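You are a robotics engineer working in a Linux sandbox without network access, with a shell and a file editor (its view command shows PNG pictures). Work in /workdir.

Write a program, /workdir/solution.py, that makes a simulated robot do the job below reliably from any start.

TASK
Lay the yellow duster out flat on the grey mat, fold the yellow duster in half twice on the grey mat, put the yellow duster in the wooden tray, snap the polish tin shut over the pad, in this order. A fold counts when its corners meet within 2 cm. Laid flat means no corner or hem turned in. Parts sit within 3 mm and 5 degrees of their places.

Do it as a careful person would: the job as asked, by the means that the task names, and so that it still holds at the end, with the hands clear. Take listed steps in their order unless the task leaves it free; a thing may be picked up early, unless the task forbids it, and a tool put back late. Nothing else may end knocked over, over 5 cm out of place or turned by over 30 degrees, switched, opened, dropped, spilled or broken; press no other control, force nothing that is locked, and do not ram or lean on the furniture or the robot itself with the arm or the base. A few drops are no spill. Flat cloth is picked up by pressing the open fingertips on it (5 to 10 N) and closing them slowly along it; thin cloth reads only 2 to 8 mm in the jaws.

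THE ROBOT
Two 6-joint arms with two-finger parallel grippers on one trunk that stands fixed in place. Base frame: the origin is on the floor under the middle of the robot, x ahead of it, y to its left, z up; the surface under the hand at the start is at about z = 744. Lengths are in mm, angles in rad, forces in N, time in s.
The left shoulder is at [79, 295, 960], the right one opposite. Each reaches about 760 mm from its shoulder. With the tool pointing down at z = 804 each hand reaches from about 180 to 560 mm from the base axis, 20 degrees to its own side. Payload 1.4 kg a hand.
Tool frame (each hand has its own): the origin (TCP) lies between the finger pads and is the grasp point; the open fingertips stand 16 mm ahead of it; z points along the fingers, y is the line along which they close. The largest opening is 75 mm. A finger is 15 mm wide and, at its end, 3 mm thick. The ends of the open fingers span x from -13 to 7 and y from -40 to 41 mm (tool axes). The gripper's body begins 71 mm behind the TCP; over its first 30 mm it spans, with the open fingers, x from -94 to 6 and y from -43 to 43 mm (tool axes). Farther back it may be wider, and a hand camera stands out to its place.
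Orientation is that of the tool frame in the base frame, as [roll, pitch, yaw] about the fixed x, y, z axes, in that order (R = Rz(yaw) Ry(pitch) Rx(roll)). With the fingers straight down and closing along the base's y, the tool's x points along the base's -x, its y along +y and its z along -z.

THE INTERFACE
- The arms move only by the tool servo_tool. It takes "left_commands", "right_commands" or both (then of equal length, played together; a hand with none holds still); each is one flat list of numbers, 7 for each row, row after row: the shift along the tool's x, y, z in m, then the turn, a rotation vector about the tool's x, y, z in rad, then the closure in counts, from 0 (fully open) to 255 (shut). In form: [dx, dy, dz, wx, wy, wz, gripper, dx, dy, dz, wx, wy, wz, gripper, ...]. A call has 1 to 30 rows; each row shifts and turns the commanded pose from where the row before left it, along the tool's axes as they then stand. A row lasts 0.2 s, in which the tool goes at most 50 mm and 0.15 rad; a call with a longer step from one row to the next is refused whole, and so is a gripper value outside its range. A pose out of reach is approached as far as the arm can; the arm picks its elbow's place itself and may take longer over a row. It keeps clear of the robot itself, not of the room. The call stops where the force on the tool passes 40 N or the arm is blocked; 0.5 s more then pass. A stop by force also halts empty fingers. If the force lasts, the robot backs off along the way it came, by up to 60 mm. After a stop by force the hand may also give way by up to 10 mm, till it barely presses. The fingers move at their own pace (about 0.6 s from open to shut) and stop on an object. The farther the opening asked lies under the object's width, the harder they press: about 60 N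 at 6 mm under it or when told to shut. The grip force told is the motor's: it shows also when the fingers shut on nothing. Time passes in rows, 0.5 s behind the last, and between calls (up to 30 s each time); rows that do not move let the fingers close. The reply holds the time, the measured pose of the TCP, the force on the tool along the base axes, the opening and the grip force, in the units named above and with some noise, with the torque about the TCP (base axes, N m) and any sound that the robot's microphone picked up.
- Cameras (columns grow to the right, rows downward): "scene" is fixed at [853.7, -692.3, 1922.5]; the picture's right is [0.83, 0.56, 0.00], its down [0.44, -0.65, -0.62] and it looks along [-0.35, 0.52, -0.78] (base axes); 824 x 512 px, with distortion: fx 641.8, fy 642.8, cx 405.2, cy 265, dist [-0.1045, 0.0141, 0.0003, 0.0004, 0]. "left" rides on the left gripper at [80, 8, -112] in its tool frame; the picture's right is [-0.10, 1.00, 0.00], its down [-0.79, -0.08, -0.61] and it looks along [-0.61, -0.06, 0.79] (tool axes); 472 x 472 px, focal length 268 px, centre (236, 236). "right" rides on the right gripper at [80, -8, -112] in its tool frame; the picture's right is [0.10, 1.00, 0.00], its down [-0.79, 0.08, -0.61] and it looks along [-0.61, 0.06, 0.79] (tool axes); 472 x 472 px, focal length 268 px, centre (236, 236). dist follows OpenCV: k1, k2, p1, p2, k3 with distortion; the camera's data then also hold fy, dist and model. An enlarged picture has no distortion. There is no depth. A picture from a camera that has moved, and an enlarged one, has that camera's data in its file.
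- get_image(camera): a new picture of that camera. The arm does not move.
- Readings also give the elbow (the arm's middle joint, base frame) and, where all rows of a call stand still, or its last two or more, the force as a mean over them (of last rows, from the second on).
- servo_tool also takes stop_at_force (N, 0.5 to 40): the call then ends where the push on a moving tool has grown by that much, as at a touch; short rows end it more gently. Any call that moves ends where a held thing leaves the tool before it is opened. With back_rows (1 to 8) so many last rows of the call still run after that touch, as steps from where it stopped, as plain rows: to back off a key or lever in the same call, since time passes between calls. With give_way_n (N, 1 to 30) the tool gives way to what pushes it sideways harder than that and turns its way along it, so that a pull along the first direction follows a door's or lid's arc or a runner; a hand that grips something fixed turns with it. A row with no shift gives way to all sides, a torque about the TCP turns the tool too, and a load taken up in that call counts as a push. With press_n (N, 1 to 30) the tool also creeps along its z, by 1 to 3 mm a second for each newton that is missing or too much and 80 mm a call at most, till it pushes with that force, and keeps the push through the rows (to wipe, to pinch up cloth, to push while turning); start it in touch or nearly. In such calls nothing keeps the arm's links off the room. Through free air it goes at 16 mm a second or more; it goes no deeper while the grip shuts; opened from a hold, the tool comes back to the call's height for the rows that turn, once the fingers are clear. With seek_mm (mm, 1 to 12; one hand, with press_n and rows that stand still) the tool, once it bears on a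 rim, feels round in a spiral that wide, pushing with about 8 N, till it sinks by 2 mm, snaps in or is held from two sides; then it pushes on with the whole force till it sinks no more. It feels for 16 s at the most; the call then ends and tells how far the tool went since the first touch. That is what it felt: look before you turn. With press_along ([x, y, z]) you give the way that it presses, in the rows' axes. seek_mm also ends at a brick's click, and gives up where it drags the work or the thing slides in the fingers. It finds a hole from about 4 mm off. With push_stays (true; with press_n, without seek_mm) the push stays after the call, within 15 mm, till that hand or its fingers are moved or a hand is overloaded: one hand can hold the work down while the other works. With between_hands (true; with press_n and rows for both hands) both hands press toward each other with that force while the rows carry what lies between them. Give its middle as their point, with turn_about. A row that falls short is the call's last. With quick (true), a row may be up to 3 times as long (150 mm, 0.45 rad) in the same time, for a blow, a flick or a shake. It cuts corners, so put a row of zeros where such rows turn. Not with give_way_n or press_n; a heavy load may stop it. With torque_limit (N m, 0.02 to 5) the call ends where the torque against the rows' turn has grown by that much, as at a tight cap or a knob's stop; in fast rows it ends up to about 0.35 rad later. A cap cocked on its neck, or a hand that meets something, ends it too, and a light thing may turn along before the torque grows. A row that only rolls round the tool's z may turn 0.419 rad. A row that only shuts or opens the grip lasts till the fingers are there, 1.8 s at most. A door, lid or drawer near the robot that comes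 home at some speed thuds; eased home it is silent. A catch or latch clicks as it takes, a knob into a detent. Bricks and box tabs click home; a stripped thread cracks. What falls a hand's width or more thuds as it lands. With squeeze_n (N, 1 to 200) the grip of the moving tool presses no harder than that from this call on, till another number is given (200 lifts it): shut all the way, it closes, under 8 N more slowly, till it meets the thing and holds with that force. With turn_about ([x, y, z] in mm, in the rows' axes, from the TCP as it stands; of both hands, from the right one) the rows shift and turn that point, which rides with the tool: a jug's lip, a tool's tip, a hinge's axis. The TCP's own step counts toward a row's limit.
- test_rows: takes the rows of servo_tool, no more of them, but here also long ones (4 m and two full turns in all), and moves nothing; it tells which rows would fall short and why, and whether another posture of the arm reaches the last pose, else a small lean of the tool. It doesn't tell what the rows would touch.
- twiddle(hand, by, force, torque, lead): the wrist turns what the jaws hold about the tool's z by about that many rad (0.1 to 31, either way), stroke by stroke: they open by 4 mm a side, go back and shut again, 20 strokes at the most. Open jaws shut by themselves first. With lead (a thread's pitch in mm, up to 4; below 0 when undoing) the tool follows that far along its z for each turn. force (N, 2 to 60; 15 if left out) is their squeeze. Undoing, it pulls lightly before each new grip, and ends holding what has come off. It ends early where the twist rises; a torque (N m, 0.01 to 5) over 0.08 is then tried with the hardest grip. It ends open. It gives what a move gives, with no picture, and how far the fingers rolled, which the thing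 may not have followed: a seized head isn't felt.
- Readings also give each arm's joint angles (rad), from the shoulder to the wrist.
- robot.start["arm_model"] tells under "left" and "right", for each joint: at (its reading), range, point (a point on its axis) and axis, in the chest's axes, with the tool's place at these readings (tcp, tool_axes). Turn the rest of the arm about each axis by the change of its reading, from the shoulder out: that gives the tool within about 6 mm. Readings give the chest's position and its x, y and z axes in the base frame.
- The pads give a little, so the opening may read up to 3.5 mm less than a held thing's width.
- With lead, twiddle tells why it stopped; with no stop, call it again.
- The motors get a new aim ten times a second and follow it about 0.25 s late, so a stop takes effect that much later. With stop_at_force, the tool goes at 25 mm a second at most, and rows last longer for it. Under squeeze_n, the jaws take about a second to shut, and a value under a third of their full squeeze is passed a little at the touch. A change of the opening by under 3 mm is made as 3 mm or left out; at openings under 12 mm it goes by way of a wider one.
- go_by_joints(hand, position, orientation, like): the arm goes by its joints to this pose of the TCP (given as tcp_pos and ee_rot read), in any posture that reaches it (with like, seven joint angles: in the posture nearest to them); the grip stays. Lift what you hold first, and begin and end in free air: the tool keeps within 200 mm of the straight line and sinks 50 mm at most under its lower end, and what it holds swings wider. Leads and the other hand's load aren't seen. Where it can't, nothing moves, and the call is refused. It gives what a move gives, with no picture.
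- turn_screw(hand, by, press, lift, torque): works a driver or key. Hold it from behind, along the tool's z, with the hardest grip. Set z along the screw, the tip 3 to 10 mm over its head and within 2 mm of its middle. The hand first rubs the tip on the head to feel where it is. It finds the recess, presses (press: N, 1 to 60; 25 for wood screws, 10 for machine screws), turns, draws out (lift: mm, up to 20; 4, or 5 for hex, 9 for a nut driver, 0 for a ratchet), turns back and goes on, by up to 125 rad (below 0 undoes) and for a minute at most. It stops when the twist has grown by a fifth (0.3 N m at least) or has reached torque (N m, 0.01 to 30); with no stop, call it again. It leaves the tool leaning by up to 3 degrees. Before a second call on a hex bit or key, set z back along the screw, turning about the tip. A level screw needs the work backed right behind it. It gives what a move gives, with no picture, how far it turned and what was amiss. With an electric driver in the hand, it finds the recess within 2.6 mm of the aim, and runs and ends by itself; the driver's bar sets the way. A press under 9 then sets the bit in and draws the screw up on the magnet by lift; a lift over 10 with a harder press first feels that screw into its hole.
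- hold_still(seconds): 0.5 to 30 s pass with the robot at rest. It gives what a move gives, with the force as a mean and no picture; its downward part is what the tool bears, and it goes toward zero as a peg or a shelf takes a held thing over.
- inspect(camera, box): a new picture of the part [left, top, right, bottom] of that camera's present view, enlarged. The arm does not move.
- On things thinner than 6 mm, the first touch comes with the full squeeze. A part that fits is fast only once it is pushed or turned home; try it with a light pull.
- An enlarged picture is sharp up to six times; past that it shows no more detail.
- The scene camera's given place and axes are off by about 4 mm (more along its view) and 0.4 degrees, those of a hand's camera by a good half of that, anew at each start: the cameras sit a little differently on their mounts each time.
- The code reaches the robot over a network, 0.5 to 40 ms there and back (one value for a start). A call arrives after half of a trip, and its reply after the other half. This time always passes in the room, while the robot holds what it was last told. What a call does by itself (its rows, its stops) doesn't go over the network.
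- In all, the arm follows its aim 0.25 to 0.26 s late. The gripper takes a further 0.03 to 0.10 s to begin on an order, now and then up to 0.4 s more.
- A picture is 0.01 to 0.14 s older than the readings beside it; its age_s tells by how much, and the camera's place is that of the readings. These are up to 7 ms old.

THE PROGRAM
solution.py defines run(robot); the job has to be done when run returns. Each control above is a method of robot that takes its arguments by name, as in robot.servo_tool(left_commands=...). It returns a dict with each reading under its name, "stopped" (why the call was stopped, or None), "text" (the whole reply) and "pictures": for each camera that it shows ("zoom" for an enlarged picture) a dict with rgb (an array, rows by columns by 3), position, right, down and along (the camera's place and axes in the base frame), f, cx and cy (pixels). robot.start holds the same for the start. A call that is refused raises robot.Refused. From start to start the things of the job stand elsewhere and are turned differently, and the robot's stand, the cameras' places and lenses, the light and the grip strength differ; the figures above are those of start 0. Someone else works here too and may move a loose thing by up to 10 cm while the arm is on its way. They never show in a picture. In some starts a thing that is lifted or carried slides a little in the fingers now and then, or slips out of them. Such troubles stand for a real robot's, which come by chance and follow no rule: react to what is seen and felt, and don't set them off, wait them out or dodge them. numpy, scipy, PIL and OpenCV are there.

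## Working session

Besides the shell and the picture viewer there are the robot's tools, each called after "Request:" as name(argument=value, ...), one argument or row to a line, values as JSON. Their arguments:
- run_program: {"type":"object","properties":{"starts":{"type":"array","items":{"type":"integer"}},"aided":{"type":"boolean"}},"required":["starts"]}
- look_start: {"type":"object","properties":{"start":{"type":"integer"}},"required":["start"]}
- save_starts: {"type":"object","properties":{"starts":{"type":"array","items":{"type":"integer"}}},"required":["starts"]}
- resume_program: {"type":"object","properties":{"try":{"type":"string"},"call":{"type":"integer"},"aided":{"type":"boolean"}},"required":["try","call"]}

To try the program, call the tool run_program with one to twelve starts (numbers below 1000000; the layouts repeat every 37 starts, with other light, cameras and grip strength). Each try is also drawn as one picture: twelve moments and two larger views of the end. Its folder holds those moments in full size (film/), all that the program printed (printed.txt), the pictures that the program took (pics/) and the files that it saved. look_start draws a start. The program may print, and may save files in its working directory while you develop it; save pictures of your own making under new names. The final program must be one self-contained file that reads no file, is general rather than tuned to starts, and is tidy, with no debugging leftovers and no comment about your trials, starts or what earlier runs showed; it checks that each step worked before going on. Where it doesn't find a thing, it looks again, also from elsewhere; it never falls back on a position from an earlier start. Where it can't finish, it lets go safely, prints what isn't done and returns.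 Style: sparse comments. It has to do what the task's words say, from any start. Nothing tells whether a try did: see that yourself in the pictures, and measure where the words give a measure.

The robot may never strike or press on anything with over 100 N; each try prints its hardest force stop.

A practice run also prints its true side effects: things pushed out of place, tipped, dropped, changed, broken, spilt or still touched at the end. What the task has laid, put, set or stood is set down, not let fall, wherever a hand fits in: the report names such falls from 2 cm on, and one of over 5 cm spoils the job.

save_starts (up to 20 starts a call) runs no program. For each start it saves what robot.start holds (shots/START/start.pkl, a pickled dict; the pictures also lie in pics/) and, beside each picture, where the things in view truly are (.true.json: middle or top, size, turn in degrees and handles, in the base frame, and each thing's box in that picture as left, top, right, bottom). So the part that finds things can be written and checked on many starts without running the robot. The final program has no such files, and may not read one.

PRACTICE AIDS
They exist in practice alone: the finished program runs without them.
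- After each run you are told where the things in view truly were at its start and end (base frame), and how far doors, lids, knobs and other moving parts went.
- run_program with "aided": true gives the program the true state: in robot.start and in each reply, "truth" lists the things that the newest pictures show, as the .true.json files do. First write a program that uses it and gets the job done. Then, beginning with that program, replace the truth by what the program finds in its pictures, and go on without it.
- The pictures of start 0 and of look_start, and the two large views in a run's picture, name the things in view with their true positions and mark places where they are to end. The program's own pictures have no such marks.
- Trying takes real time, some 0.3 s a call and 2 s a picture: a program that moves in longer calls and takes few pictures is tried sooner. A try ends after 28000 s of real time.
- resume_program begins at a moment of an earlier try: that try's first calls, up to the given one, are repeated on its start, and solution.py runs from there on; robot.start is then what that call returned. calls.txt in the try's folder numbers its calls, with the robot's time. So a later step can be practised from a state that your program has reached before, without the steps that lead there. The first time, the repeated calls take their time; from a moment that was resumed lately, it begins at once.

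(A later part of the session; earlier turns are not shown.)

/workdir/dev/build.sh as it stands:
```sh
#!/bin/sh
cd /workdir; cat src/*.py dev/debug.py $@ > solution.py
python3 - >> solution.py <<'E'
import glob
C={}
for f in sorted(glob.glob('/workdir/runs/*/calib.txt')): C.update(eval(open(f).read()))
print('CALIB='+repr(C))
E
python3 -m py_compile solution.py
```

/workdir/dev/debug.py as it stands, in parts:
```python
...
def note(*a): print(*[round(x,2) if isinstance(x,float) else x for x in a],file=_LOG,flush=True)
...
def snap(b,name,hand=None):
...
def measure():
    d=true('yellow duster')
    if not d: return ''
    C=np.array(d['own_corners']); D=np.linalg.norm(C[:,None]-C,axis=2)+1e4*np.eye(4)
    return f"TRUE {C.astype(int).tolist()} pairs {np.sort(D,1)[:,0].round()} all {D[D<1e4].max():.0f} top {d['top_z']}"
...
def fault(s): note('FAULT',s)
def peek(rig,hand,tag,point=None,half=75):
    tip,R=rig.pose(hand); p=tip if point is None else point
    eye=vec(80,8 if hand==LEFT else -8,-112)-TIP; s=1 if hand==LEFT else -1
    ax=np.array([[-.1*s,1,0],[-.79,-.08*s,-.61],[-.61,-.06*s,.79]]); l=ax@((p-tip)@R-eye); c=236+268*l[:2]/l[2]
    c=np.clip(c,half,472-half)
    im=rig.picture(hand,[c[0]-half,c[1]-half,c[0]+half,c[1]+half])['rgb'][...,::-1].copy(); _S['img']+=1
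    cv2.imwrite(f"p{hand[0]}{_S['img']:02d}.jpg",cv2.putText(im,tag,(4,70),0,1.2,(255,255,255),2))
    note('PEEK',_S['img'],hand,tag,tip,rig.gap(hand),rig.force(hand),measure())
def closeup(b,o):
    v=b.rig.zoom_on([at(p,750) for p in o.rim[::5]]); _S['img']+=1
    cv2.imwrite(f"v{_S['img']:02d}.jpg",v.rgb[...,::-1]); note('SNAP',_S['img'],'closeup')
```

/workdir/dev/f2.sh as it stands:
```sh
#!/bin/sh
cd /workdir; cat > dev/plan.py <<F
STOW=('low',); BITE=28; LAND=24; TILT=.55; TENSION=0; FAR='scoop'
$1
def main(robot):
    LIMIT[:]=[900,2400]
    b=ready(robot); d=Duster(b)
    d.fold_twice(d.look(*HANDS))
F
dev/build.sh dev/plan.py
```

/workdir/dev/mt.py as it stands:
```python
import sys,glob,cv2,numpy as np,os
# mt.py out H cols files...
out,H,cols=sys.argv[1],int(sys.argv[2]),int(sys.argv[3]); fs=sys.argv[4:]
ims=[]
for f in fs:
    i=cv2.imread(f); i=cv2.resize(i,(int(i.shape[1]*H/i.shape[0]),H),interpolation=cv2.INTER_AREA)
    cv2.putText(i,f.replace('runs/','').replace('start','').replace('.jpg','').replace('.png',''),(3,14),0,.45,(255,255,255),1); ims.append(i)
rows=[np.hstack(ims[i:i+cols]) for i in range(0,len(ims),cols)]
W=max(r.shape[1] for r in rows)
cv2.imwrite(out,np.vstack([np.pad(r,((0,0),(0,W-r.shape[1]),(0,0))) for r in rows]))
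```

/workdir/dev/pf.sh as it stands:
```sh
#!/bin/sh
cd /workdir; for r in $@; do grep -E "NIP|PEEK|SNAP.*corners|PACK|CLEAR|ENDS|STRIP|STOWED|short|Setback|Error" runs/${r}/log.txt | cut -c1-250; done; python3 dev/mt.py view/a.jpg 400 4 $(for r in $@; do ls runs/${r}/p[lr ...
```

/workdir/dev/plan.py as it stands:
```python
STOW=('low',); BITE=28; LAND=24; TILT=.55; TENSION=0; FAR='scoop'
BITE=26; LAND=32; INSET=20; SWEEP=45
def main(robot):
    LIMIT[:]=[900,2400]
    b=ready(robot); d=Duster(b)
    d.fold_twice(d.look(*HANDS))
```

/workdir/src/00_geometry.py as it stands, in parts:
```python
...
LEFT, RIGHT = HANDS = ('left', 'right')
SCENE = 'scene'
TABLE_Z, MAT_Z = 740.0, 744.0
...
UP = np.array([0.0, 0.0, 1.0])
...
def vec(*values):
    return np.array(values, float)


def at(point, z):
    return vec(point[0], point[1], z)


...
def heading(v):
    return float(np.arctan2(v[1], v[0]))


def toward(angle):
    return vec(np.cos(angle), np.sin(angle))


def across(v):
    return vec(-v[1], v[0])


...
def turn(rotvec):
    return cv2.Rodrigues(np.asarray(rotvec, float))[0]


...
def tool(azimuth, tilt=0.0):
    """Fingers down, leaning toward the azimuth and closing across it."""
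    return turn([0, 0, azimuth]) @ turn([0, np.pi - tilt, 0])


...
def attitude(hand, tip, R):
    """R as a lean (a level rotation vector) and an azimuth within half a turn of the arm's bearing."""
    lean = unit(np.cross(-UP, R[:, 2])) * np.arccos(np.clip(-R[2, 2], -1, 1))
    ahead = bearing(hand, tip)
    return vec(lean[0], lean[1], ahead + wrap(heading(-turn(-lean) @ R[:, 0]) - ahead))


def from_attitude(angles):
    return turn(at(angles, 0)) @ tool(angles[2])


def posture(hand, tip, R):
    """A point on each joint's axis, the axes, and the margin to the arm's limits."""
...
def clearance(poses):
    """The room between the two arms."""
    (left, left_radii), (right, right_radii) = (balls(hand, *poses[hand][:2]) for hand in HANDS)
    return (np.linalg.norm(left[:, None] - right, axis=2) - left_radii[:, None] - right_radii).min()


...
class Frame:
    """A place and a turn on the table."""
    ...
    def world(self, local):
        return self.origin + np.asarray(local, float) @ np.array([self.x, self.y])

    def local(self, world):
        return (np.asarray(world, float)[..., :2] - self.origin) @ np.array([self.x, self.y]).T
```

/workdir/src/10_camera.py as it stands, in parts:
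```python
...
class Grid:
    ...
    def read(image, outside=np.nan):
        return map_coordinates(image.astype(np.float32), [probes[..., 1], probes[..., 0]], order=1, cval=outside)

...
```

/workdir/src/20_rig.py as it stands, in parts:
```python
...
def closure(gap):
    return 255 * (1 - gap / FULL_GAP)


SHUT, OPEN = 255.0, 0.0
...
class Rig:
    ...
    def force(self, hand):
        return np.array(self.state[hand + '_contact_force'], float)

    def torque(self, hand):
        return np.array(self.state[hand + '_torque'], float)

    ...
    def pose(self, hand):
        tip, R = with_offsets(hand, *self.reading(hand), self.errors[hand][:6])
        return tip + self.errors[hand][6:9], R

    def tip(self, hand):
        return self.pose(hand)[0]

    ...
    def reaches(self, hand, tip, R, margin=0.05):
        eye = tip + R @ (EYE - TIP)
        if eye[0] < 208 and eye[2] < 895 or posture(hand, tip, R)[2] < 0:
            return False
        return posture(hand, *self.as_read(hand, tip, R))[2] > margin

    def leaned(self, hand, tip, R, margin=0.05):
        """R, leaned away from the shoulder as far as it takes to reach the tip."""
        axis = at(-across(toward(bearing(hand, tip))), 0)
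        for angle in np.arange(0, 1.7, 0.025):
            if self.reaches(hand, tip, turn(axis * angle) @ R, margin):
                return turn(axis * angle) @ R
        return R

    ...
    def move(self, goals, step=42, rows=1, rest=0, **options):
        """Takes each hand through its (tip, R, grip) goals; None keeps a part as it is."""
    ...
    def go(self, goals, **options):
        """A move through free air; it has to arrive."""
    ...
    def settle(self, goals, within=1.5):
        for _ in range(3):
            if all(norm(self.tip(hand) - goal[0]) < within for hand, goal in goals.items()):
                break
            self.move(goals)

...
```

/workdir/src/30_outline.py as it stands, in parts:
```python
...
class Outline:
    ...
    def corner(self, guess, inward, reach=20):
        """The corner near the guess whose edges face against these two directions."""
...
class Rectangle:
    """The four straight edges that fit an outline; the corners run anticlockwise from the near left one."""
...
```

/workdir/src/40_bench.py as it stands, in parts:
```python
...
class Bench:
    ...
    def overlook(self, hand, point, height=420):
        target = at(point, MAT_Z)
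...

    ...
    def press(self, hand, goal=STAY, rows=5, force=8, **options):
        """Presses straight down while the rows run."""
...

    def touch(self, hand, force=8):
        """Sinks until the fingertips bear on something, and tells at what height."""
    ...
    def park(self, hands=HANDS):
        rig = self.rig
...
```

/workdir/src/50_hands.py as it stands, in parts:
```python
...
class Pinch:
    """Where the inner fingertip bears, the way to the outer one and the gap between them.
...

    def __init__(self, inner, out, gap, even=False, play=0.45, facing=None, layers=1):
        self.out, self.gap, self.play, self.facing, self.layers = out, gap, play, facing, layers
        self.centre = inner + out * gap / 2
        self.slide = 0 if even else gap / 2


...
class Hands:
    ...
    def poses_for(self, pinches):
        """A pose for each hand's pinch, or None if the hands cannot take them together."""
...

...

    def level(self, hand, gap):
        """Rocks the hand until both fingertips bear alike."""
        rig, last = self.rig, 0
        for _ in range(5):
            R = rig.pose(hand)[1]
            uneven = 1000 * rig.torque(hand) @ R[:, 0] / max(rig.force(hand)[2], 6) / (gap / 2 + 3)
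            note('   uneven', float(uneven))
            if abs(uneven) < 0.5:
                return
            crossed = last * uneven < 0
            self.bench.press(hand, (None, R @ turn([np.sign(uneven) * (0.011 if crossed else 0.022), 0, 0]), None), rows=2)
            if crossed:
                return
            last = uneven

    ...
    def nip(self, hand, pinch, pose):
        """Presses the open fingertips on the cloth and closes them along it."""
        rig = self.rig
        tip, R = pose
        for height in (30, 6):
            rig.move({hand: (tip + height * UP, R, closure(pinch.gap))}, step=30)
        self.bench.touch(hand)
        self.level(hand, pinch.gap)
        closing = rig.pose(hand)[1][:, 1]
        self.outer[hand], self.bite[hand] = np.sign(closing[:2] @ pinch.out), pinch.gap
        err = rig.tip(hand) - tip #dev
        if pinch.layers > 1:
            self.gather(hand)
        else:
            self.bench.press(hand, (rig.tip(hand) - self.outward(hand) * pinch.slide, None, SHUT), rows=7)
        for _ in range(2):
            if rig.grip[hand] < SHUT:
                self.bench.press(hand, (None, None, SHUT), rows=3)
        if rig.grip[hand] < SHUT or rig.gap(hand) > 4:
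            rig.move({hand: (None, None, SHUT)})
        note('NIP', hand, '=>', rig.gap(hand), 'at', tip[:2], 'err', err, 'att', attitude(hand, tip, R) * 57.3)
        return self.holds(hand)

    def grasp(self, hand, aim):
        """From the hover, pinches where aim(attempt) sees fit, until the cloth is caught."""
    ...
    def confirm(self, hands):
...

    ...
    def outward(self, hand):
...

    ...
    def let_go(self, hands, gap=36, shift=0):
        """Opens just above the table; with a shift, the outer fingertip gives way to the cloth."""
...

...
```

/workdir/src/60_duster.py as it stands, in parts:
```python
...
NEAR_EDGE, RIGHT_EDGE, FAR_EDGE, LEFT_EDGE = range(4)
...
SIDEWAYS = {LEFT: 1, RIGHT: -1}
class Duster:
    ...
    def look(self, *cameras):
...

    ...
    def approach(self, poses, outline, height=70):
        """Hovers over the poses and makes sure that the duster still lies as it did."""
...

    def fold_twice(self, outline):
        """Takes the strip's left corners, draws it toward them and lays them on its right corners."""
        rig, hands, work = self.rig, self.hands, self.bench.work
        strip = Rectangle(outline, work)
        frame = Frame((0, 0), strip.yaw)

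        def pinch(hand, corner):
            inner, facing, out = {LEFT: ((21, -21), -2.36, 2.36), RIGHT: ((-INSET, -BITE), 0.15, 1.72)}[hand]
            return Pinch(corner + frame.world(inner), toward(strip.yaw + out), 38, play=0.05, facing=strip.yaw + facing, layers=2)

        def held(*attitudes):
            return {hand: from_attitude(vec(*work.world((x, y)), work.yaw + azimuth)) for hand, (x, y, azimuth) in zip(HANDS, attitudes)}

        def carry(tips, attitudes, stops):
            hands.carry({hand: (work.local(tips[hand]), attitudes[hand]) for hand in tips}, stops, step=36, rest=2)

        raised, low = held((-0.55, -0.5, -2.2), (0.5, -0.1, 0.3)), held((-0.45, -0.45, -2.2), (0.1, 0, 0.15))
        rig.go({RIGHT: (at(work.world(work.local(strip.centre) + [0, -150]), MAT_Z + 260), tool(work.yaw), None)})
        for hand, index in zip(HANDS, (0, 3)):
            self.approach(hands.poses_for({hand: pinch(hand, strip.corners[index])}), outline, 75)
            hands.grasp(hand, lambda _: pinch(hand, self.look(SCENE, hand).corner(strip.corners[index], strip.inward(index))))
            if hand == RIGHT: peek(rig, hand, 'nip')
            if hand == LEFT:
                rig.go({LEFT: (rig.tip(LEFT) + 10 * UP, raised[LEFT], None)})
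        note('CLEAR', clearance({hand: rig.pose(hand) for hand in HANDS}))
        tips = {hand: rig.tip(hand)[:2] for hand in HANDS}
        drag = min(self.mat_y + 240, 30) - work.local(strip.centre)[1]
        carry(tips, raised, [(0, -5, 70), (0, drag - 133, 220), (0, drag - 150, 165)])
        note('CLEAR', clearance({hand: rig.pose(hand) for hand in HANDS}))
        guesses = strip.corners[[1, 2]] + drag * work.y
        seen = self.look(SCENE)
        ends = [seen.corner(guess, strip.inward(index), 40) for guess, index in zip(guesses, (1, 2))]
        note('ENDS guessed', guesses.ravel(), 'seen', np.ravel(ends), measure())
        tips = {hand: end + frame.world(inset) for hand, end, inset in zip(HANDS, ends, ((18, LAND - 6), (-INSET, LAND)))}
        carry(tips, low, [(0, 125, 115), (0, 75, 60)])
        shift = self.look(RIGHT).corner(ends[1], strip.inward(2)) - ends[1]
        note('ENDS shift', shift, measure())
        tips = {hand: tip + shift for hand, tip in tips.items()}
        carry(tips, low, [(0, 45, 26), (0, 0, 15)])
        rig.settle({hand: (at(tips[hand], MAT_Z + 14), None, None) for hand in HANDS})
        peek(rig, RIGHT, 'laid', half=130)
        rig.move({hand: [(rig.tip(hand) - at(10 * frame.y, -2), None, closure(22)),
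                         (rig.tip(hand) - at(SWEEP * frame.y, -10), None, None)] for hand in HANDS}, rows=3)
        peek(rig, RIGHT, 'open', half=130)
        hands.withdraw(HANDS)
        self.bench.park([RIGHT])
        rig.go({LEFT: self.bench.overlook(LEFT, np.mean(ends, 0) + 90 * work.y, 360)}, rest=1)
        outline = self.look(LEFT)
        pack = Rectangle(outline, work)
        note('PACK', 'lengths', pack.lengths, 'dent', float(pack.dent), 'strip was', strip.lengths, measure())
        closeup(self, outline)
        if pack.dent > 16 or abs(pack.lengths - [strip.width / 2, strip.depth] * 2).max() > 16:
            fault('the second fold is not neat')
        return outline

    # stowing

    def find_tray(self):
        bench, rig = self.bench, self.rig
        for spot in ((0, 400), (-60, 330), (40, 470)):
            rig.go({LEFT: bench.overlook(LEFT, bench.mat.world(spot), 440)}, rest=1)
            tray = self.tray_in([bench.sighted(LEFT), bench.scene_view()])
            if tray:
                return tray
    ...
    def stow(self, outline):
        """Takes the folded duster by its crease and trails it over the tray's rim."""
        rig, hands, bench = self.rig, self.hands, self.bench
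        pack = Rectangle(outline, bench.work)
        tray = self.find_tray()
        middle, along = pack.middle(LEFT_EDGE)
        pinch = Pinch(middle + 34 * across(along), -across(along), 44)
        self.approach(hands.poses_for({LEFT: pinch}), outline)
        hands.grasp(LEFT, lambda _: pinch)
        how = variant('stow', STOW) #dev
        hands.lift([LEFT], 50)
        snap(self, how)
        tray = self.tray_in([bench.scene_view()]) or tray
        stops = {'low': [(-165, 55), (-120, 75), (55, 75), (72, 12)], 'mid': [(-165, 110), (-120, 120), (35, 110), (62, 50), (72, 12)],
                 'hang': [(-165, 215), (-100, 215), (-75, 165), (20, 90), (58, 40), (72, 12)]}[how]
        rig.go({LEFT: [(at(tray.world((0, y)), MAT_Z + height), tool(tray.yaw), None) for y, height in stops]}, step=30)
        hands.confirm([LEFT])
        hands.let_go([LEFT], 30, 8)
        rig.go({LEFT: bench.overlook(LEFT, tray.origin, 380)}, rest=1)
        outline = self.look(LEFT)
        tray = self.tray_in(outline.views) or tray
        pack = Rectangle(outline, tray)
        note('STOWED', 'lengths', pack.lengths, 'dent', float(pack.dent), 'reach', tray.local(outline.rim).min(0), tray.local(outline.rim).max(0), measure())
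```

View /workdir/view/a.jpg

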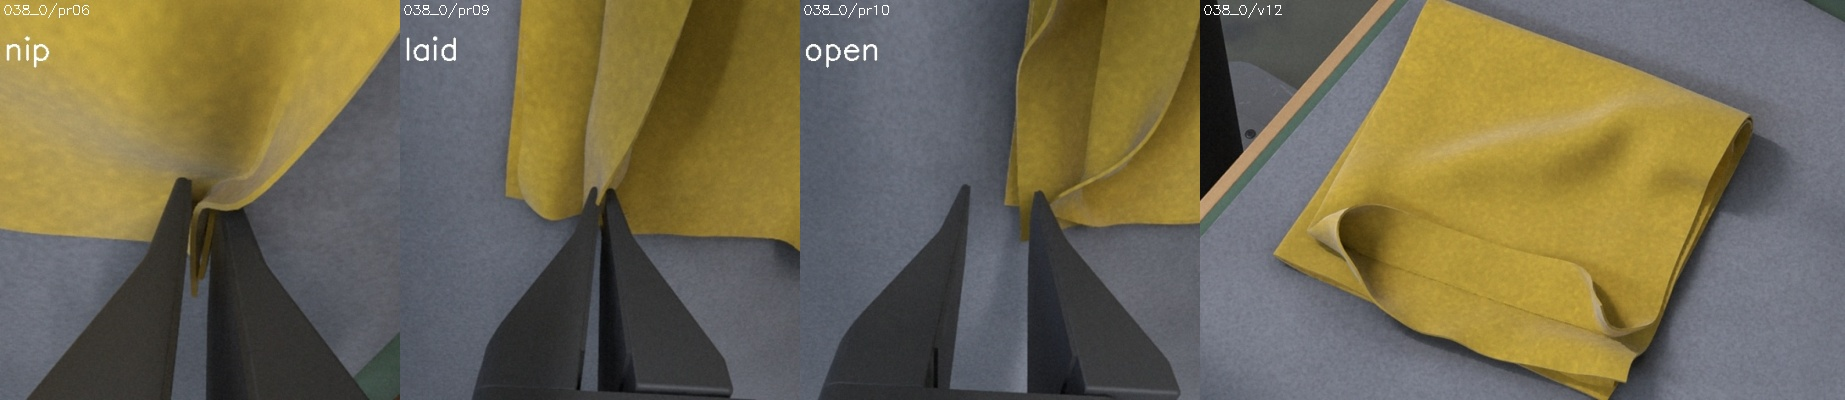

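```bash
cd /workdir; cat dev/lib.py dev/t22.py; cat > dev/t23.py <<'E'
exec(open('dev/lib.py').read())
class R0(Rig):
    def __init__(s): s.errors={h:np.zeros(15) for h in HANDS}
rig=R0()
def mintilt(hand,tip,az):
    for t in sorted(np.arange(-.5,.8,.05),key=lambda t:abs(t-.05)):
        if rig.reaches(hand,tip,tool(az,t)) and rig.reaches(hand,tip+60*UP,tool(az,t),.02): return t
for crease,end in ((345,25),(372,15),(372,30)):
  L=vec(crease+14,end-24,744); Rr=vec(crease+175-18,end-24,744)
  for azR in (0.15,1.57,1.9):
    tR=mintilt(RIGHT,Rr,azR)
    if tR is None: print(crease,end,azR,'no'); continue
    for azL in (0,.4,.78,1.2,-2.36):
        best=[]
        for lx in np.arange(-.7,.3,.1):
          for ly in np.arange(-.7,.1,.1):
            RL=from_attitude(vec(lx,ly,azL))
            if rig.reaches(LEFT,L+10*UP,RL) and np.hypot(lx,ly)<.76:
                c=min(clearance({LEFT:(L+10*UP,RL),RIGHT:(Rr+h*UP,tool(azR,tR))}) for h in (0,75,130))
                best.append((round(c),round(lx,1),round(ly,1)))
        print(crease,end,'azR',azR,'tilt',round(tR,2),'azL',azL,'pinch tilt',mintilt(LEFT,L,azL),max(best) if best else None)
E
python3 dev/t23.py
```

```text
import glob,pickle,json,time,sys,os
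for _f in sorted(glob.glob('/workdir/src/*.py')): exec(compile(open(_f).read(),_f,'exec'))
np.set_printoptions(linewidth=200,suppress=True,precision=1)
def truth(s): return {x['name']+('_t' if 'top' in x else ''):x for x in json.load(open(f'/workdir/shots/{s}/pics/000_scene.true.json'))['things']}
def shot(s): return pickle.load(open(f'/workdir/shots/{s}/start.pkl','rb'))
exec(open('dev/lib.py').read())
class Z(Rig):
    def __init__(s): s.errors={h:np.zeros(15) for h in HANDS}
rig=Z()
for xn,end in ((340,40),(371,11),(321,11)):
  print('crease',xn,'end',end)
  for name,L,R in (("up",(-.55,-.5,-2.2),(.5,-.1,.3)),("low",(-.45,-.45,-2.2),(.1,0,.15)),("pick",(-.55,-.5,-2.2),(.1,-.33,.3)),("low2",(-.35,-.35,-2.2),(.1,0,.3)),("up2",(-.6,-.6,-2.2),(.6,0,.3))):
    out=[]
    for dy,h in ((-15,0),(-10,100),(26,220),(10,160),(-74,105),(-134,40),(-159,10)):
        P={}
        for hand,x,A in ((LEFT,xn+18,L),(RIGHT,xn+162,R)):
            tip=vec(x,end+dy,744+h); P[hand]=(tip,rig.leaned(hand,tip,from_attitude(vec(*A))))
        out.append(f"{clearance(P):4.0f}({np.arccos(-P[LEFT][1][2,2]):.2f},{np.arccos(-P[RIGHT][1][2,2]):.2f}{'' if all(rig.reaches(h,*P[h]) for h in P) else '!'})")
    print(name,*out)
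345 25 azR 0.15 tilt 0.25 azL 0 pinch tilt 0.04999999999999982 (-8, np.float64(-0.2), np.float64(-0.7))
345 25 azR 0.15 tilt 0.25 azL 0.4 pinch tilt 0.04999999999999982 (3, np.float64(-0.6), np.float64(-0.4))
345 25 azR 0.15 tilt 0.25 azL 0.78 pinch tilt 0.04999999999999982 (16, np.float64(-0.6), np.float64(-0.4))
345 25 azR 0.15 tilt 0.25 azL 1.2 pinch tilt 0.04999999999999982 (29, np.float64(-0.4), np.float64(-0.6))
345 25 azR 0.15 tilt 0.25 azL -2.36 pinch tilt 0.04999999999999982 (33, np.float64(-0.1), np.float64(-0.7))
345 25 azR 1.57 tilt 0.3 azL 0 pinch tilt 0.04999999999999982 (51, np.float64(-0.0), np.float64(-0.7))
345 25 azR 1.57 tilt 0.3 azL 0.4 pinch tilt 0.04999999999999982 (55, np.float64(-0.2), np.float64(-0.7))
345 25 azR 1.57 tilt 0.3 azL 0.78 pinch tilt 0.04999999999999982 (64, np.float64(-0.2), np.float64(-0.7))
345 25 azR 1.57 tilt 0.3 azL 1.2 pinch tilt 0.04999999999999982 (78, np.float64(-0.2), np.float64(-0.7))
345 25 azR 1.57 tilt 0.3 azL -2.36 pinch tilt 0.04999999999999982 (89, np.float64(-0.2), np.float64(-0.7))
345 25 azR 1.9 tilt 0.5 azL 0 pinch tilt 0.04999999999999982 (61, np.float64(-0.2), np.float64(-0.7))
345 25 azR 1.9 tilt 0.5 azL 0.4 pinch tilt 0.04999999999999982 (67, np.float64(-0.2), np.float64(-0.7))
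345 25 azR 1.9 tilt 0.5 azL 0.78 pinch tilt 0.04999999999999982 (77, np.float64(-0.2), np.float64(-0.7))
345 25 azR 1.9 tilt 0.5 azL 1.2 pinch tilt 0.04999999999999982 (91, np.float64(-0.2), np.float64(-0.7))
345 25 azR 1.9 tilt 0.5 azL -2.36 pinch tilt 0.04999999999999982 (98, np.float64(-0.0), np.float64(-0.7))
372 15 azR 0.15 tilt 0.35 azL 0 pinch tilt 0.04999999999999982 (-12, np.float64(-0.6), np.float64(-0.4))
372 15 azR 0.15 tilt 0.35 azL 0.4 pinch tilt 0.04999999999999982 (0, np.float64(-0.6), np.float64(-0.4))
372 15 azR 0.15 tilt 0.35 azL 0.78 pinch tilt 0.04999999999999982 (12, np.float64(-0.6), np.float64(-0.4))
372 15 azR 0.15 tilt 0.35 azL 1.2 pinch tilt 0.04999999999999982 (17, np.float64(-0.2), np.float64(-0.7))
372 15 azR 0.15 tilt 0.35 azL -2.36 pinch tilt 0.04999999999999982 (19, np.float64(-0.1), np.float64(-0.7))
372 15 azR 1.57 tilt 0.45 azL 0 pinch tilt 0.04999999999999982 (54, np.float64(-0.2), np.float64(-0.7))
372 15 azR 1.57 tilt 0.45 azL 0.4 pinch tilt 0.04999999999999982 (59, np.float64(-0.2), np.float64(-0.7))
372 15 azR 1.57 tilt 0.45 azL 0.78 pinch tilt 0.04999999999999982 (69, np.float64(-0.2), np.float64(-0.7))
372 15 azR 1.57 tilt 0.45 azL 1.2 pinch tilt 0.04999999999999982 (84, np.float64(-0.2), np.float64(-0.7))
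372 15 azR 1.57 tilt 0.45 azL -2.36 pinch tilt 0.04999999999999982 (93, np.float64(-0.2), np.float64(-0.7))
372 15 1.9 no
372 30 azR 0.15 tilt 0.35 azL 0 pinch tilt 0.04999999999999982 (-12, np.float64(-0.6), np.float64(-0.4))
372 30 azR 0.15 tilt 0.35 azL 0.4 pinch tilt 0.04999999999999982 (0, np.float64(-0.6), np.float64(-0.4))
372 30 azR 0.15 tilt 0.35 azL 0.78 pinch tilt 0.04999999999999982 (12, np.float64(-0.6), np.float64(-0.4))
372 30 azR 0.15 tilt 0.35 azL 1.2 pinch tilt 0.04999999999999982 (17, np.float64(-0.2), np.float64(-0.7))
372 30 azR 0.15 tilt 0.35 azL -2.36 pinch tilt 0.04999999999999982 (19, np.float64(-0.1), np.float64(-0.7))
372 30 azR 1.57 tilt 0.5 azL 0 pinch tilt 0.04999999999999982 (55, np.float64(-0.2), np.float64(-0.7))
372 30 azR 1.57 tilt 0.5 azL 0.4 pinch tilt 0.04999999999999982 (61, np.float64(-0.2), np.float64(-0.7))
372 30 azR 1.57 tilt 0.5 azL 0.78 pinch tilt 0.04999999999999982 (72, np.float64(-0.2), np.float64(-0.7))
372 30 azR 1.57 tilt 0.5 azL 1.2 pinch tilt 0.04999999999999982 (86, np.float64(-0.2), np.float64(-0.7))
372 30 azR 1.57 tilt 0.5 azL -2.36 pinch tilt 0.04999999999999982 (93, np.float64(-0.1), np.float64(-0.7))
372 30 1.9 no
```

```bash
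cd /workdir; cp src/60_duster.py dev/60_flipfold.txt; cat > dev/t24.py <<'E'
exec(open('dev/lib.py').read())
class R0(Rig):
    def __init__(s): s.errors={h:np.zeros(15) for h in HANDS}
rig=R0()
def poses(c,h,phi,leans,span=134):
    P={}
    for (hand,side),(ahead,inward),tw in zip(SIDEWAYS.items(),leans,(-.37,0)):
        d=ahead*toward(phi)-side*inward*toward(phi+np.pi/2); tip=at(vec(*c)+side*span/2*toward(phi+np.pi/2),744+h)
        P[hand]=(tip,rig.leaned(hand,tip,from_attitude(vec(d[1],-d[0],phi+tw))))
    return P
for crease,end,y0 in ((340,30,-50),(371,15,-70)):
    E=crease+175; c=crease+86
    for cc,h,phi,leans in (((c,end-12),8,1.57,((-.2,.6),(.45,0))),((c,end-45),110,1.57,((-.2,.6),(.5,0))),((c+20,-60),220,1.05,((0,.55),(.55,.1))),((c+60,y0),310,.52,((.15,.5),(.6,.2))),((E+80,y0),365,0,((.4,.4),(.6,.3))),
        ((E-240,y0),215,0,((.1,.4),(.4,.3))),((E-175,y0),150,0,((.1,.4),(.4,.3))),((E-85,y0),55,0,((0,.4),(.4,.3))),((E-12,y0),10,0,((0,.4),(.4,.3))),((E-12,y0),10,0,((0,.25),(.4,.2)))):
        P=poses(cc,h,phi,leans)
        print(cc,h,phi,'clear %.0f'%clearance(P),*[f"{attitude(k,*P[k]).round(2).tolist()} m{posture(k,*P[k])[2]:.2f} {rig.reaches(k,*P[k])}" for k in P])
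E
python3 dev/t24.py
```

```text
(426, 18) 8 1.57 clear 67 [-0.2, -0.6, 1.2] m0.17 True [0.45, -0.0, 1.57] m0.17 True
(426, -15) 110 1.57 clear 69 [-0.2, -0.6, 1.2] m0.10 True [0.5, -0.0, 1.57] m0.17 True
(446, -60) 220 1.05 clear 71 [-0.27, -0.48, 0.68] m0.60 True [0.53, -0.19, 1.05] m0.16 True
(486, -50) 310 0.52 clear 75 [-0.36, -0.38, 0.15] m0.07 True [0.48, -0.44, 0.52] m0.08 True
(595, -50) 365 0 clear 101 [-0.65, -0.83, -0.42] m0.06 True [0.39, -0.83, 0.01] m0.06 True
(275, -50) 215 0 clear 71 [-0.4, -0.1, -0.37] m0.62 True [0.3, -0.4, 0.0] m0.75 True
(340, -50) 150 0 clear 71 [-0.4, -0.1, -0.37] m0.66 True [0.3, -0.4, 0.0] m0.85 True
(430, -50) 55 0 clear 73 [-0.4, -0.0, -0.37] m0.35 True [0.3, -0.4, 0.0] m0.96 True
(503, -50) 10 0 clear 73 [-0.41, -0.02, -0.37] m0.08 True [0.3, -0.4, 0.0] m0.66 True
(503, -50) 10 0 clear 46 [-0.29, -0.06, -0.38] m0.06 True [0.2, -0.4, 0.0] m0.62 True
(457, 3) 8 1.57 clear 67 [-0.2, -0.6, 1.2] m0.19 True [0.45, -0.0, 1.57] m0.07 True
(457, -30) 110 1.57 clear 69 [-0.2, -0.6, 1.2] m0.14 True [0.5, -0.0, 1.57] m0.07 True
(477, -60) 220 1.05 clear 70 [-0.27, -0.48, 0.68] m0.51 True [0.54, -0.21, 1.06] m0.06 True
(517, -70) 310 0.52 clear 85 [-0.42, -0.46, 0.15] m0.06 True [0.51, -0.51, 0.54] m0.07 True
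(626, -70) 365 0 clear 102 [-0.72, -0.93, -0.43] m0.07 True [0.4, -0.91, 0.02] m0.06 True
(306, -70) 215 0 clear 71 [-0.4, -0.1, -0.37] m0.55 True [0.3, -0.4, -0.0] m0.76 True
(371, -70) 150 0 clear 71 [-0.4, -0.1, -0.37] m0.50 True [0.3, -0.4, -0.0] m0.93 True
(461, -70) 55 0 clear 73 [-0.4, -0.0, -0.37] m0.17 True [0.3, -0.4, -0.0] m0.84 True
(534, -70) 10 0 clear 80 [-0.5, -0.14, -0.4] m0.08 True [0.3, -0.4, -0.0] m0.53 True
(534, -70) 10 0 clear 54 [-0.37, -0.18, -0.39] m0.06 True [0.2, -0.4, -0.0] m0.50 True
```

```bash
cd /workdir; python3 - <<'E'
p='src/60_duster.py'; s=open(p).read()
old=s[s.index("    def fold_twice("):s.index("    # stowing")]
new='''    def fold_twice(self, outline):
        """Hangs the strip from its left end, trails its free half over the mat and lays the held half on that."""
        rig, hands, work = self.rig, self.hands, self.bench.work
        strip = Rectangle(outline, work)
        frame = Frame((0, 0), strip.yaw)

        def pinch(hand, corner):
            inner, facing, out = {LEFT: ((22, -16), 1.2, 2.77), RIGHT: ((-BITE, -INSET), 1.57, 0)}[hand]
            return Pinch(corner + frame.world(inner), toward(strip.yaw + out), 36, play=0.05, facing=strip.yaw + facing, layers=2)

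        def carry(stops, **options):
            """A stop is the place of the right fingertips, their height, the held end's heading and the hands' leans."""
            goals = {hand: [] for hand in HANDS}
            for place, height, yaw, *leans in stops:
                end = Frame(place, yaw)
                for hand, offset, twist, (ahead, aside) in zip(HANDS, (span, 0), (-0.37, 0), leans):
                    goals[hand].append((at(end.world((0, offset)), MAT_Z + height),
                                        from_attitude(vec(*(aside * end.x - ahead * end.y), yaw + twist)), None))
            rig.go(goals, step=36, **options)
            hands.confirm(HANDS)

        rig.go({RIGHT: (at(work.world(work.local(strip.centre) + [0, -150]), MAT_Z + 260), tool(work.yaw), None)})
        for hand, index in zip(HANDS, (0, 3)):
            self.approach(hands.poses_for({hand: pinch(hand, strip.corners[index])}), outline, 75)
            hands.grasp(hand, lambda _: pinch(hand, self.look(SCENE, hand).corner(strip.corners[index], strip.inward(index))))
            peek(rig, hand, 'nip')
            if hand == LEFT:
                rig.go({LEFT: (rig.tip(LEFT) + 8 * UP, from_attitude(vec(*frame.world((-0.1, -0.5)), strip.yaw + 1.2)), None)})
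        span = strip.lengths[LEFT_EDGE] - 22 - BITE + 4
        note('CLEAR', clearance({hand: rig.pose(hand) for hand in HANDS}), 'span', hands.span(), float(span))
        far, y = max(self.near + 16, 340) + 175, min(-50, self.mat_y + 150) - span / 2
        grip, yaw = work.local(rig.tip(RIGHT)), work.yaw
        hang, low = ((0.5, -0.4), (0.6, 0.3)), ((0.05, -0.3), (0.4, 0.25))
        carry([(work.world(grip - [0, 30]), 110, strip.yaw + 1.57, (-0.1, -0.5), (0.5, 0)),
               (work.world((grip[0], (grip[1] + y) / 2 - 30)), 250, yaw + 0.9, (0.1, -0.5), (0.55, 0.1)),
               (work.world((far + 60, y)), 368, yaw, *hang)], rest=4)
        snap(self, 'hang')
        carry([(work.world((far + x, y)), height, yaw, *leans) for x, height, leans in
               ((-240, 215, hang), (-185, 150, low), (-150, 120, low))], rest=1)
        seen = self.look(SCENE, *HANDS)
        corners = [seen.corner(work.world((far, y + span / 2 + side * strip.depth / 2)), np.array([-work.x, -side * work.y]), 50)
                   for side in (1, -1)]
        end = Frame(corners[1], heading(corners[0] - corners[1]) - np.pi / 2)
        note('ENDS', np.ravel(corners), 'planned', float(far), float(y - BITE), measure())
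        carry([(end.world((x - INSET - LAND, BITE - 2)), height, end.yaw, *low) for x, height in ((-80, 55), (-42, 24), (0, 13))])
        rig.settle({hand: (at(end.world((-INSET - LAND, BITE - 2 + offset)), MAT_Z + 11), None, None) for hand, offset in zip(HANDS, (span, 0))})
        peek(rig, RIGHT, 'laid', half=130)
        hands.let_go(HANDS, 24, 11)
        self.bench.park([RIGHT])
        rig.go({LEFT: self.bench.overlook(LEFT, end.world((-85, 87)), 360)}, rest=1)
        outline = self.look(LEFT)
        pack = Rectangle(outline, work)
        note('PACK', 'lengths', pack.lengths, 'dent', float(pack.dent), 'strip was', strip.lengths, measure())
        closeup(self, outline)
        if pack.dent > 16 or abs(pack.lengths - [strip.depth, strip.width / 2] * 2).max() > 16:
            fault('the second fold is not neat')
        return outline

'''
s=s.replace(old,new)
s=s.replace("pinch = Pinch(middle + 34 * across(along), -across(along), 44)","pinch = Pinch(middle + 32 * across(along), -across(along), 44, layers=4)")
open(p,'w').write(s)
E
sed -i 's/    d.fold_twice(d.look(\*HANDS))/    d.stow(d.fold_twice(d.look(*HANDS)))/' dev/f2.sh
dev/f2.sh "BITE=26; LAND=0; INSET=14; SWEEP=45"
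```

```text
(no output)
```

Request:
resume_program(
  try="028_start0",
  call=135,
  aided=true,
)

```text
start 0: the program ran to its end; ended at 240 s after 82 calls; force stops 0; side effects: none; picture: runs/039_start0/film.png
truly, at the start (base frame, mm): yellow duster middle [376.0, 24.0, 762.0], its own corners [[350.0, 71.0, 746.0], [274.0, -15.0, 731.0], [392.0, 24.0, 775.0], [497.0, 88.0, 741.0]], 29% lying open; grey mat top [545.0, -175.0, 744.0], turned -90.0 degrees; wooden tray top [560.0, 220.0, 746.0], turned -90.0 degrees; polish tin middle [387.0, 241.0, 763.0], turned -81.0 degrees; round pad middle [351.0, 147.0, 748.0], turned 101.0 degrees; polish tin lid middle [346.0, 335.0, 746.0], turned -28.0 degrees; wooden tray middle [560.0, 220.0, 755.0], turned -90.0 degrees
truly, at the end (base frame, mm): yellow duster middle [539.0, 180.0, 759.0], its own corners [[625.0, 19.0, 745.0], [533.0, 204.0, 762.0], [637.0, 284.0, 747.0], [573.0, 61.0, 756.0]], 36% lying open; grey mat top [545.0, -175.0, 744.0], turned -90.0 degrees; wooden tray top [560.0, 220.0, 746.0], turned -90.0 degrees; polish tin middle [387.0, 241.0, 763.0], turned -81.0 degrees; round pad middle [351.0, 147.0, 748.0], turned 101.0 degrees; polish tin lid middle [346.0, 335.0, 746.0], turned -28.0 degrees; wooden tray middle [560.0, 220.0, 755.0], turned -90.0 degrees; left chest side middle [545.0, -555.0, 813.0], turned -90.0 degrees; chest cover board middle [395.0, -615.0, 757.0], turned -90.0 degrees; chest partition middle [545.0, -615.0, 796.0], turned -90.0 degrees
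```

```bash
cd /workdir; dev/pf.sh 039_start0; grep -E "gather" runs/039_start0/log.txt
```

```text
NIP left => 2.3 at [366.7  21.9] err [-0.8  0.5  3.5] att [ 2.6 -1.2 66.2]
PEEK 4 left nip [381.8  12.9 747.8] 2.3 [-1.1  2.6  7. ] TRUE [[526, 23, 752], [528, 27, 745], [513, -332, 745], [513, -322, 747]] pairs [ 8.  8. 10. 10.] all 359 top 759.0
NIP right => 8.2 at [527.1  13.7] err [-1.3  0.3  0.5] att [25.8 -1.1 87.5]
PEEK 7 right nip [507.7  18.1 745.2] 8.2 [ 2.6 -2.   6. ] TRUE [[498, 32, 746], [526, 28, 745], [515, -330, 745], [519, -316, 746]] pairs [28. 28. 15. 15.] all 362 top 761.0
CLEAR 38.61 span 126.37 128.51
SNAP 8 hang corners [[583, -106, 1109], [569, -29, 961], [538, 15, 745], [558, -135, 793]] open 0.12 top 1127.0 [ 573.9   17.1 1114.6] [ 581.8 -112.7 1102.6]
ENDS [ 515.    36.6  514.8 -137.9] planned 515.0 -140.26 TRUE [[366, -110, 862], [317, 12, 750], [492, 39, 745], [407, -143, 760]] pairs [115. 173. 177. 115.] all 228 top 876.0
PEEK 10 right laid [ 499.6 -113.9  754.6] 1.8 [-0.8  1.2  0.3] TRUE [[503, -109, 753], [387, 15, 764], [494, 40, 745], [415, -145, 752]] pairs [ 95. 112. 112.  95.] all 201 top 780.0
PACK lengths [240.2 218.3 218.4 195.9] dent 36.56 strip was [356.6 176.5 352.5 172.5] TRUE [[505, -132, 745], [386, 15, 763], [494, 40, 745], [413, -145, 754]] pairs [ 93. 112. 112.  93.] all 202 top 781.0
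NIP left => 4.8 at [422.2  78.7] err [-2.5  0.4  2.9] att [ 0.  -2.9  0.5]
SNAP 14 low corners [[505, -132, 745], [386, 11, 769], [494, 37, 781], [417, -140, 755]] open 0.33 top 813.0 [422.6  53.4 784.9] [ 333.1 -331.9 1040.7]
STOWED lengths [209.6 238.2 309.2 190.6] dent 70.65 reach [-107.4 -197.8] [118.9  94.1] TRUE [[625, 19, 745], [533, 204, 762], [637, 284, 747], [573, 61, 756]] pairs [ 68. 132. 132.  68.] all 265 top 785.0
   gather 27.7 lead 5.0 lag -1.14
   gather 19.5 lead 4.2 lag -2.6
   gather 11.9 lead 2.38 lag -2.76
   gather 2.3 lead 0.45 lag -1.55
   gather 27.5 lead 5.0 lag 0.2
   gather 19.4 lead 5.14 lag 0.56
   gather 11.8 lead 5.54 lag 0.43
   gather 8.2 lead 5.84 lag -3.88
   gather 33.9 lead 5.0 lag -1.16
   gather 21.6 lead 4.19 lag -1.08
   gather 12.1 lead 3.44 lag -0.64
   gather 4.8 lead 2.99 lag 7.96
```

View /workdir/view/a.jpg

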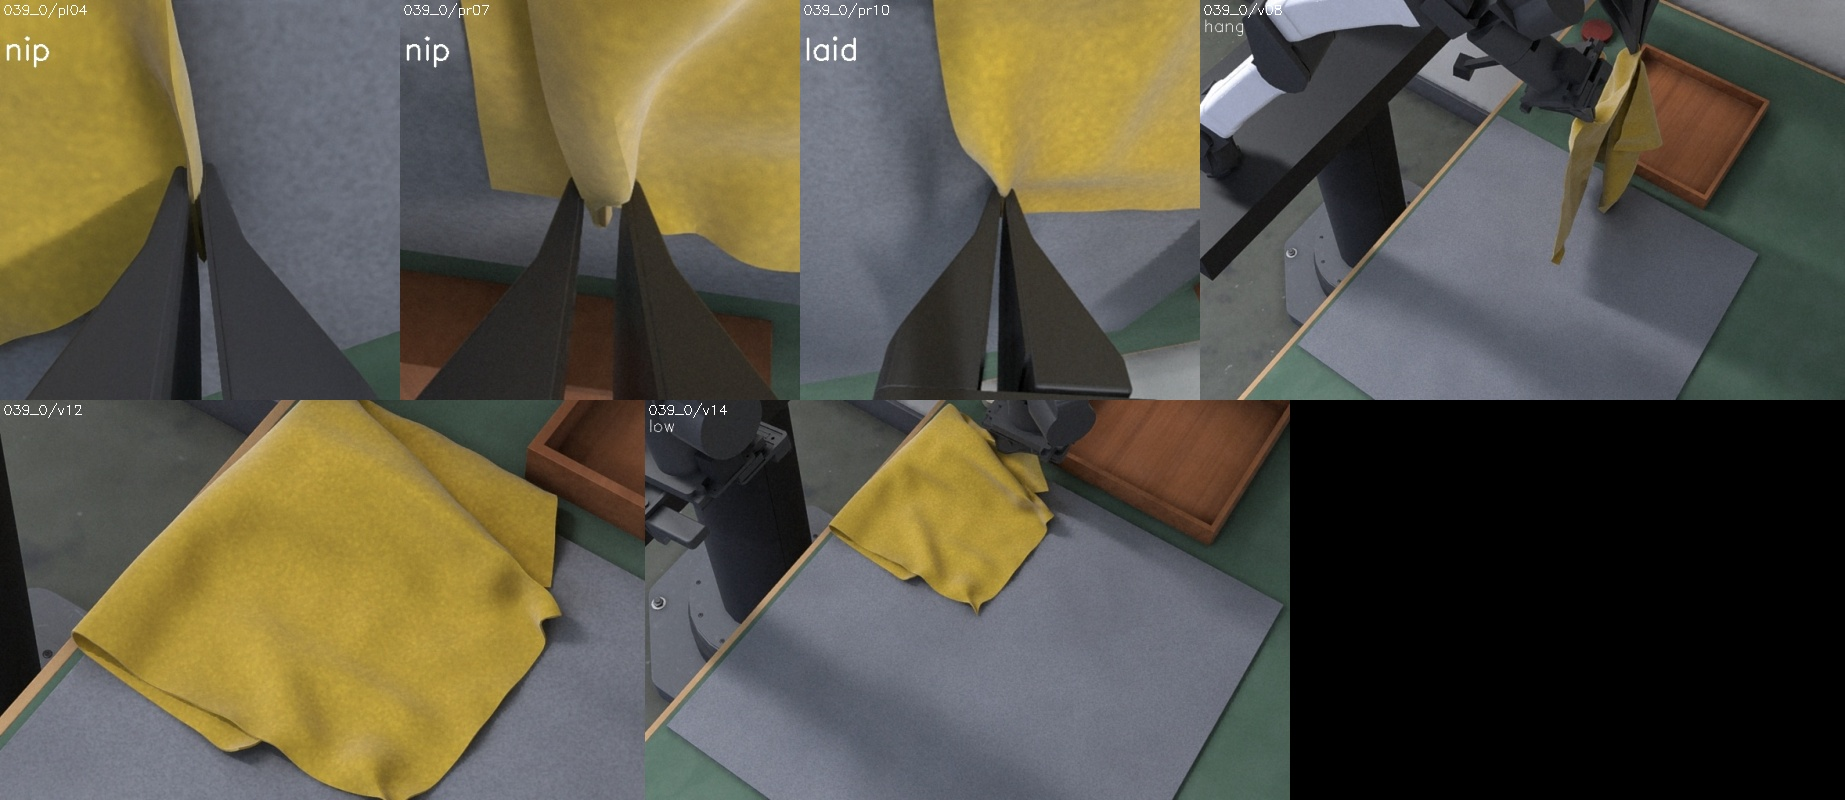

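```bash
cd /workdir; for r in 030 031 034 035 036 037 038 039; do echo == $r $(grep -E "uneven|NIP" runs/${r}_start0/log.txt | sed -E 's/ +uneven//; s/at \[.*att/att/' | tr '\n' ' '); done; sed -n '/#3[0-9] /p;/#2[6-9] /p' runs/039_start0/log.txt | cut -c1-120
```

```text
== 030 -1.03 -0.73 -0.52 0.75 NIP left => 8.2 att [-31.5 1.5 -92.7] -1.05 -0.81 -0.63 0.59 NIP right => 3.3 att [31.5 -1.1 87.9] 0.75 0.78 0.85 -0.36 NIP left => 7.5 att [ 0.3 -2.9 5.7]
== 031 -0.71 -0.6 -0.72 -0.35 NIP left => 1.9 att [-31.5 1.5 -92.7] -0.66 -0.78 -1.0 -0.65 0.43 NIP right => 2.0 att [31.5 -1.1 87.9]
== 034 -0.79 -0.71 -0.6 -0.76 0.81 NIP left => 2.6 att [ -1.9 2.1 -137.3] 0.87 0.94 -0.01 NIP right => 4.8 att [ 5.1 -19.4 14.6]
== 035 -0.8 -0.7 -0.62 -0.56 1.17 NIP left => 2.6 att [ -1.9 2.1 -137.3] 0.97 0.79 0.86 -0.01 NIP right => 2.5 att [ 5.1 -19.4 14.6]
== 036 -0.6 -0.68 -0.64 -0.78 1.14 NIP left => 2.6 att [ -1.9 2.1 -137.3] 0.94 0.87 0.72 -0.36 NIP right => 3.2 att [ 5.1 -19.4 14.6]
== 037 -0.62 -0.56 -0.72 -0.73 0.94 NIP left => 2.2 att [ -1.9 2.1 -137.3] 1.05 1.0 1.2 0.39 NIP right => 5.0 att [ 2.1 -19.9 6. ]
== 038 -0.61 -0.5 NIP left => 2.0 att [ -1.9 2.1 -137.3] 1.1 0.68 0.6 0.46 NIP right => 5.4 att [ 2.1 -17.1 7. ]
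== 039 0.66 0.68 0.67 -1.15 NIP left => 2.3 att [ 2.6 -1.2 66.2] -0.95 -0.94 -1.01 -0.93 -0.78 NIP right => 8.2 att [25.8 -1.1 87.5] -1.18 -0.75 0.59 NIP left => 4.8 att [ 0. -2.9 0.5]
VIEW 6 #27 t=177 A=0.52 corners [[526, 23, 752], [528, 27, 745], [513, -332, 745], [513, -322, 747]] open 0.5 top 758.0
  #28 servo_tool t=178.6 w=59 2  r[518, 10, 790] F[-3, -1, 1] g35.6
  #29 servo_tool t=179.4 w=62 1  r[516, 9, 769] F[1, 2, 0] g35.6
  #30 servo_tool t=180.9 w=65 5 {'press_n': 8} r[516, 10, 764] F[-1, -2, 9] g35.6
  #31 servo_tool t=181.9 w=67 2 {'press_n': 8} r[517, 10, 763] F[-3, -3, 8] g35.6
  #32 servo_tool t=182.8 w=70 2 {'press_n': 8} r[517, 10, 763] F[-3, -2, 8] g35.6
  #33 servo_tool t=183.8 w=72 2 {'press_n': 8} r[517, 10, 763] F[0, -2, 9] g35.6
  #34 servo_tool t=184.7 w=75 2 {'press_n': 8} r[517, 10, 763] F[2, -1, 12] g35.6
  #35 servo_tool t=185.7 w=77 2 {'press_n': 8} r[517, 10, 763] F[2, 0, 6] g35.6
  #36 servo_tool t=187.0 w=80 4 {'press_n': 8} r[513, 11, 763] F[2, -1, 10] g27.5
  #37 servo_tool t=188.4 w=84 4 {'press_n': 8} r[509, 11, 764] F[3, 0, 8] g19.4
  #38 servo_tool t=189.7 w=88 4 {'press_n': 8} r[505, 12, 764] F[4, -2, 9] g11.8
  #39 servo_tool t=191.0 w=92 4 {'press_n': 8} r[498, 13, 763] F[1, -2, 6] g8.2
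```

```bash
cd /workdir; python3 - <<'E'
p='src/50_hands.py'; s=open(p).read()
old=s[s.index("    def level(self"):s.index("        for _ in range(2):\n            if rig.grip[hand] < SHUT:")]
new='''    def outer_share(self, hand):
        """From -1, where the inner fingertip bears all the push, to 1, where the outer one does."""
        rig = self.rig
        lever = 1000 * rig.torque(hand) @ rig.pose(hand)[1][:, 0] / max(rig.force(hand)[2], 6)
        note('   uneven', float(-self.outer[hand] * lever / (rig.gap(hand) / 2 + 3)))
        return -self.outer[hand] * lever / (rig.gap(hand) / 2 + 3)

    def rolled(self, hand, R, angle):
        """R with the outer fingertip lowered."""
        return R @ turn([self.outer[hand] * angle, 0, 0])

    def level(self, hand, low, high):
        """Rocks the hand until the outer fingertip's share of the push lies between these limits."""
        last = 0
        for _ in range(8):
            share = self.outer_share(hand)
            way = int(share < low) - int(share > high)
            if way:
                R = self.rolled(hand, self.rig.pose(hand)[1], way * (0.011 if way == -last else 0.025))
                self.bench.press(hand, (None, R, None), rows=2)
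            if way in (0, -last):
                return
            last = way

    def gather(self, hand, thickness):
        """Closes in steps; the inner fingertip keeps its place on the layers and the outer one stays on the mat."""
        rig = self.rig
        (start, R), wide, out, lead = rig.pose(hand), rig.gap(hand), self.outward(hand), 4.0
        for gap in (*np.linspace(wide, 13, 4)[1:], 0):
            lag = (wide - max(gap, 4)) / 2 + (rig.tip(hand) - start) @ out
            roll = min(thickness / (gap + 3) - thickness / (wide + 3), 0.1)
            self.bench.press(hand, [(rig.tip(hand) - lead * out, self.rolled(hand, R, roll), None),
                                    (rig.tip(hand) - (lead + lag) * out, None, closure(gap))], rows=2)
            lag = (wide - rig.gap(hand)) / 2 + (rig.tip(hand) - start) @ out
            note('   gather', rig.gap(hand), 'lead', float(lead), 'lag', float(lag), 'share', float(self.outer_share(hand)), 'slope', float(-57.3 * self.outer[hand] * rig.pose(hand)[1][2, 1]))
            lead = np.clip(lead + 0.7 * lag, 0, 14)

    def nip(self, hand, pinch, pose):
        """Presses the open fingertips on the cloth and closes them along it."""
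        rig = self.rig
        tip, R = pose
        self.outer[hand], self.bite[hand] = np.sign(R[:2, 1] @ pinch.out), pinch.gap
        for height in (30, 6):
            rig.move({hand: (tip + height * UP, self.rolled(hand, R, pinch.thickness / pinch.gap), closure(pinch.gap))}, step=30)
        self.bench.touch(hand)
        err = rig.tip(hand) - tip #dev
        if pinch.thickness:
            self.level(hand, 0, np.inf)
            self.gather(hand, pinch.thickness)
        else:
            self.level(hand, -0.5, 0.5)
            self.bench.press(hand, (rig.tip(hand) - self.outward(hand) * pinch.slide, None, SHUT), rows=7)
'''
s=s.replace(old,new)
s=s.replace("facing=None, layers=1)","facing=None, thickness=0)").replace("self.facing, self.layers = out, gap, play, facing, layers","self.facing, self.thickness = out, gap, play, facing, thickness")
open(p,'w').write(s)
p='src/60_duster.py'; s=open(p).read()
s=s.replace("layers=2","thickness=2.6").replace("layers=4","thickness=5")
open(p,'w').write(s)
E
dev/f2.sh "BITE=26; LAND=0; INSET=14; SWEEP=45"
```

```text
(no output)
```

Request:
resume_program(
  try="028_start0",
  call=135,
  aided=true,
)

```text
start 0: the program ran to its end; ended at 238 s after 79 calls; force stops 0; side effects: none; picture: runs/040_start0/film.png
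truly, at the start (base frame, mm): yellow duster middle [376.0, 24.0, 762.0], its own corners [[350.0, 71.0, 746.0], [274.0, -15.0, 731.0], [392.0, 24.0, 775.0], [497.0, 88.0, 741.0]], 29% lying open; grey mat top [545.0, -175.0, 744.0], turned -90.0 degrees; wooden tray top [560.0, 220.0, 746.0], turned -90.0 degrees; polish tin middle [387.0, 241.0, 763.0], turned -81.0 degrees; round pad middle [351.0, 147.0, 748.0], turned 101.0 degrees; polish tin lid middle [346.0, 335.0, 746.0], turned -28.0 degrees; wooden tray middle [560.0, 220.0, 755.0], turned -90.0 degrees
truly, at the end (base frame, mm): yellow duster middle [552.0, 225.0, 753.0], its own corners [[672.0, 180.0, 767.0], [667.0, 166.0, 747.0], [626.0, 159.0, 747.0], [576.0, 113.0, 759.0]], 31% lying open; grey mat top [545.0, -175.0, 744.0], turned -90.0 degrees; wooden tray top [560.0, 220.0, 746.0], turned -90.0 degrees; polish tin middle [387.0, 241.0, 763.0], turned -81.0 degrees; round pad middle [351.0, 147.0, 748.0], turned 101.0 degrees; polish tin lid middle [346.0, 335.0, 746.0], turned -28.0 degrees; wooden tray middle [560.0, 220.0, 755.0], turned -90.0 degrees; left chest side middle [545.0, -555.0, 813.0], turned -90.0 degrees; chest cover board middle [395.0, -615.0, 757.0], turned -90.0 degrees; chest partition middle [545.0, -615.0, 796.0], turned -90.0 degrees
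```

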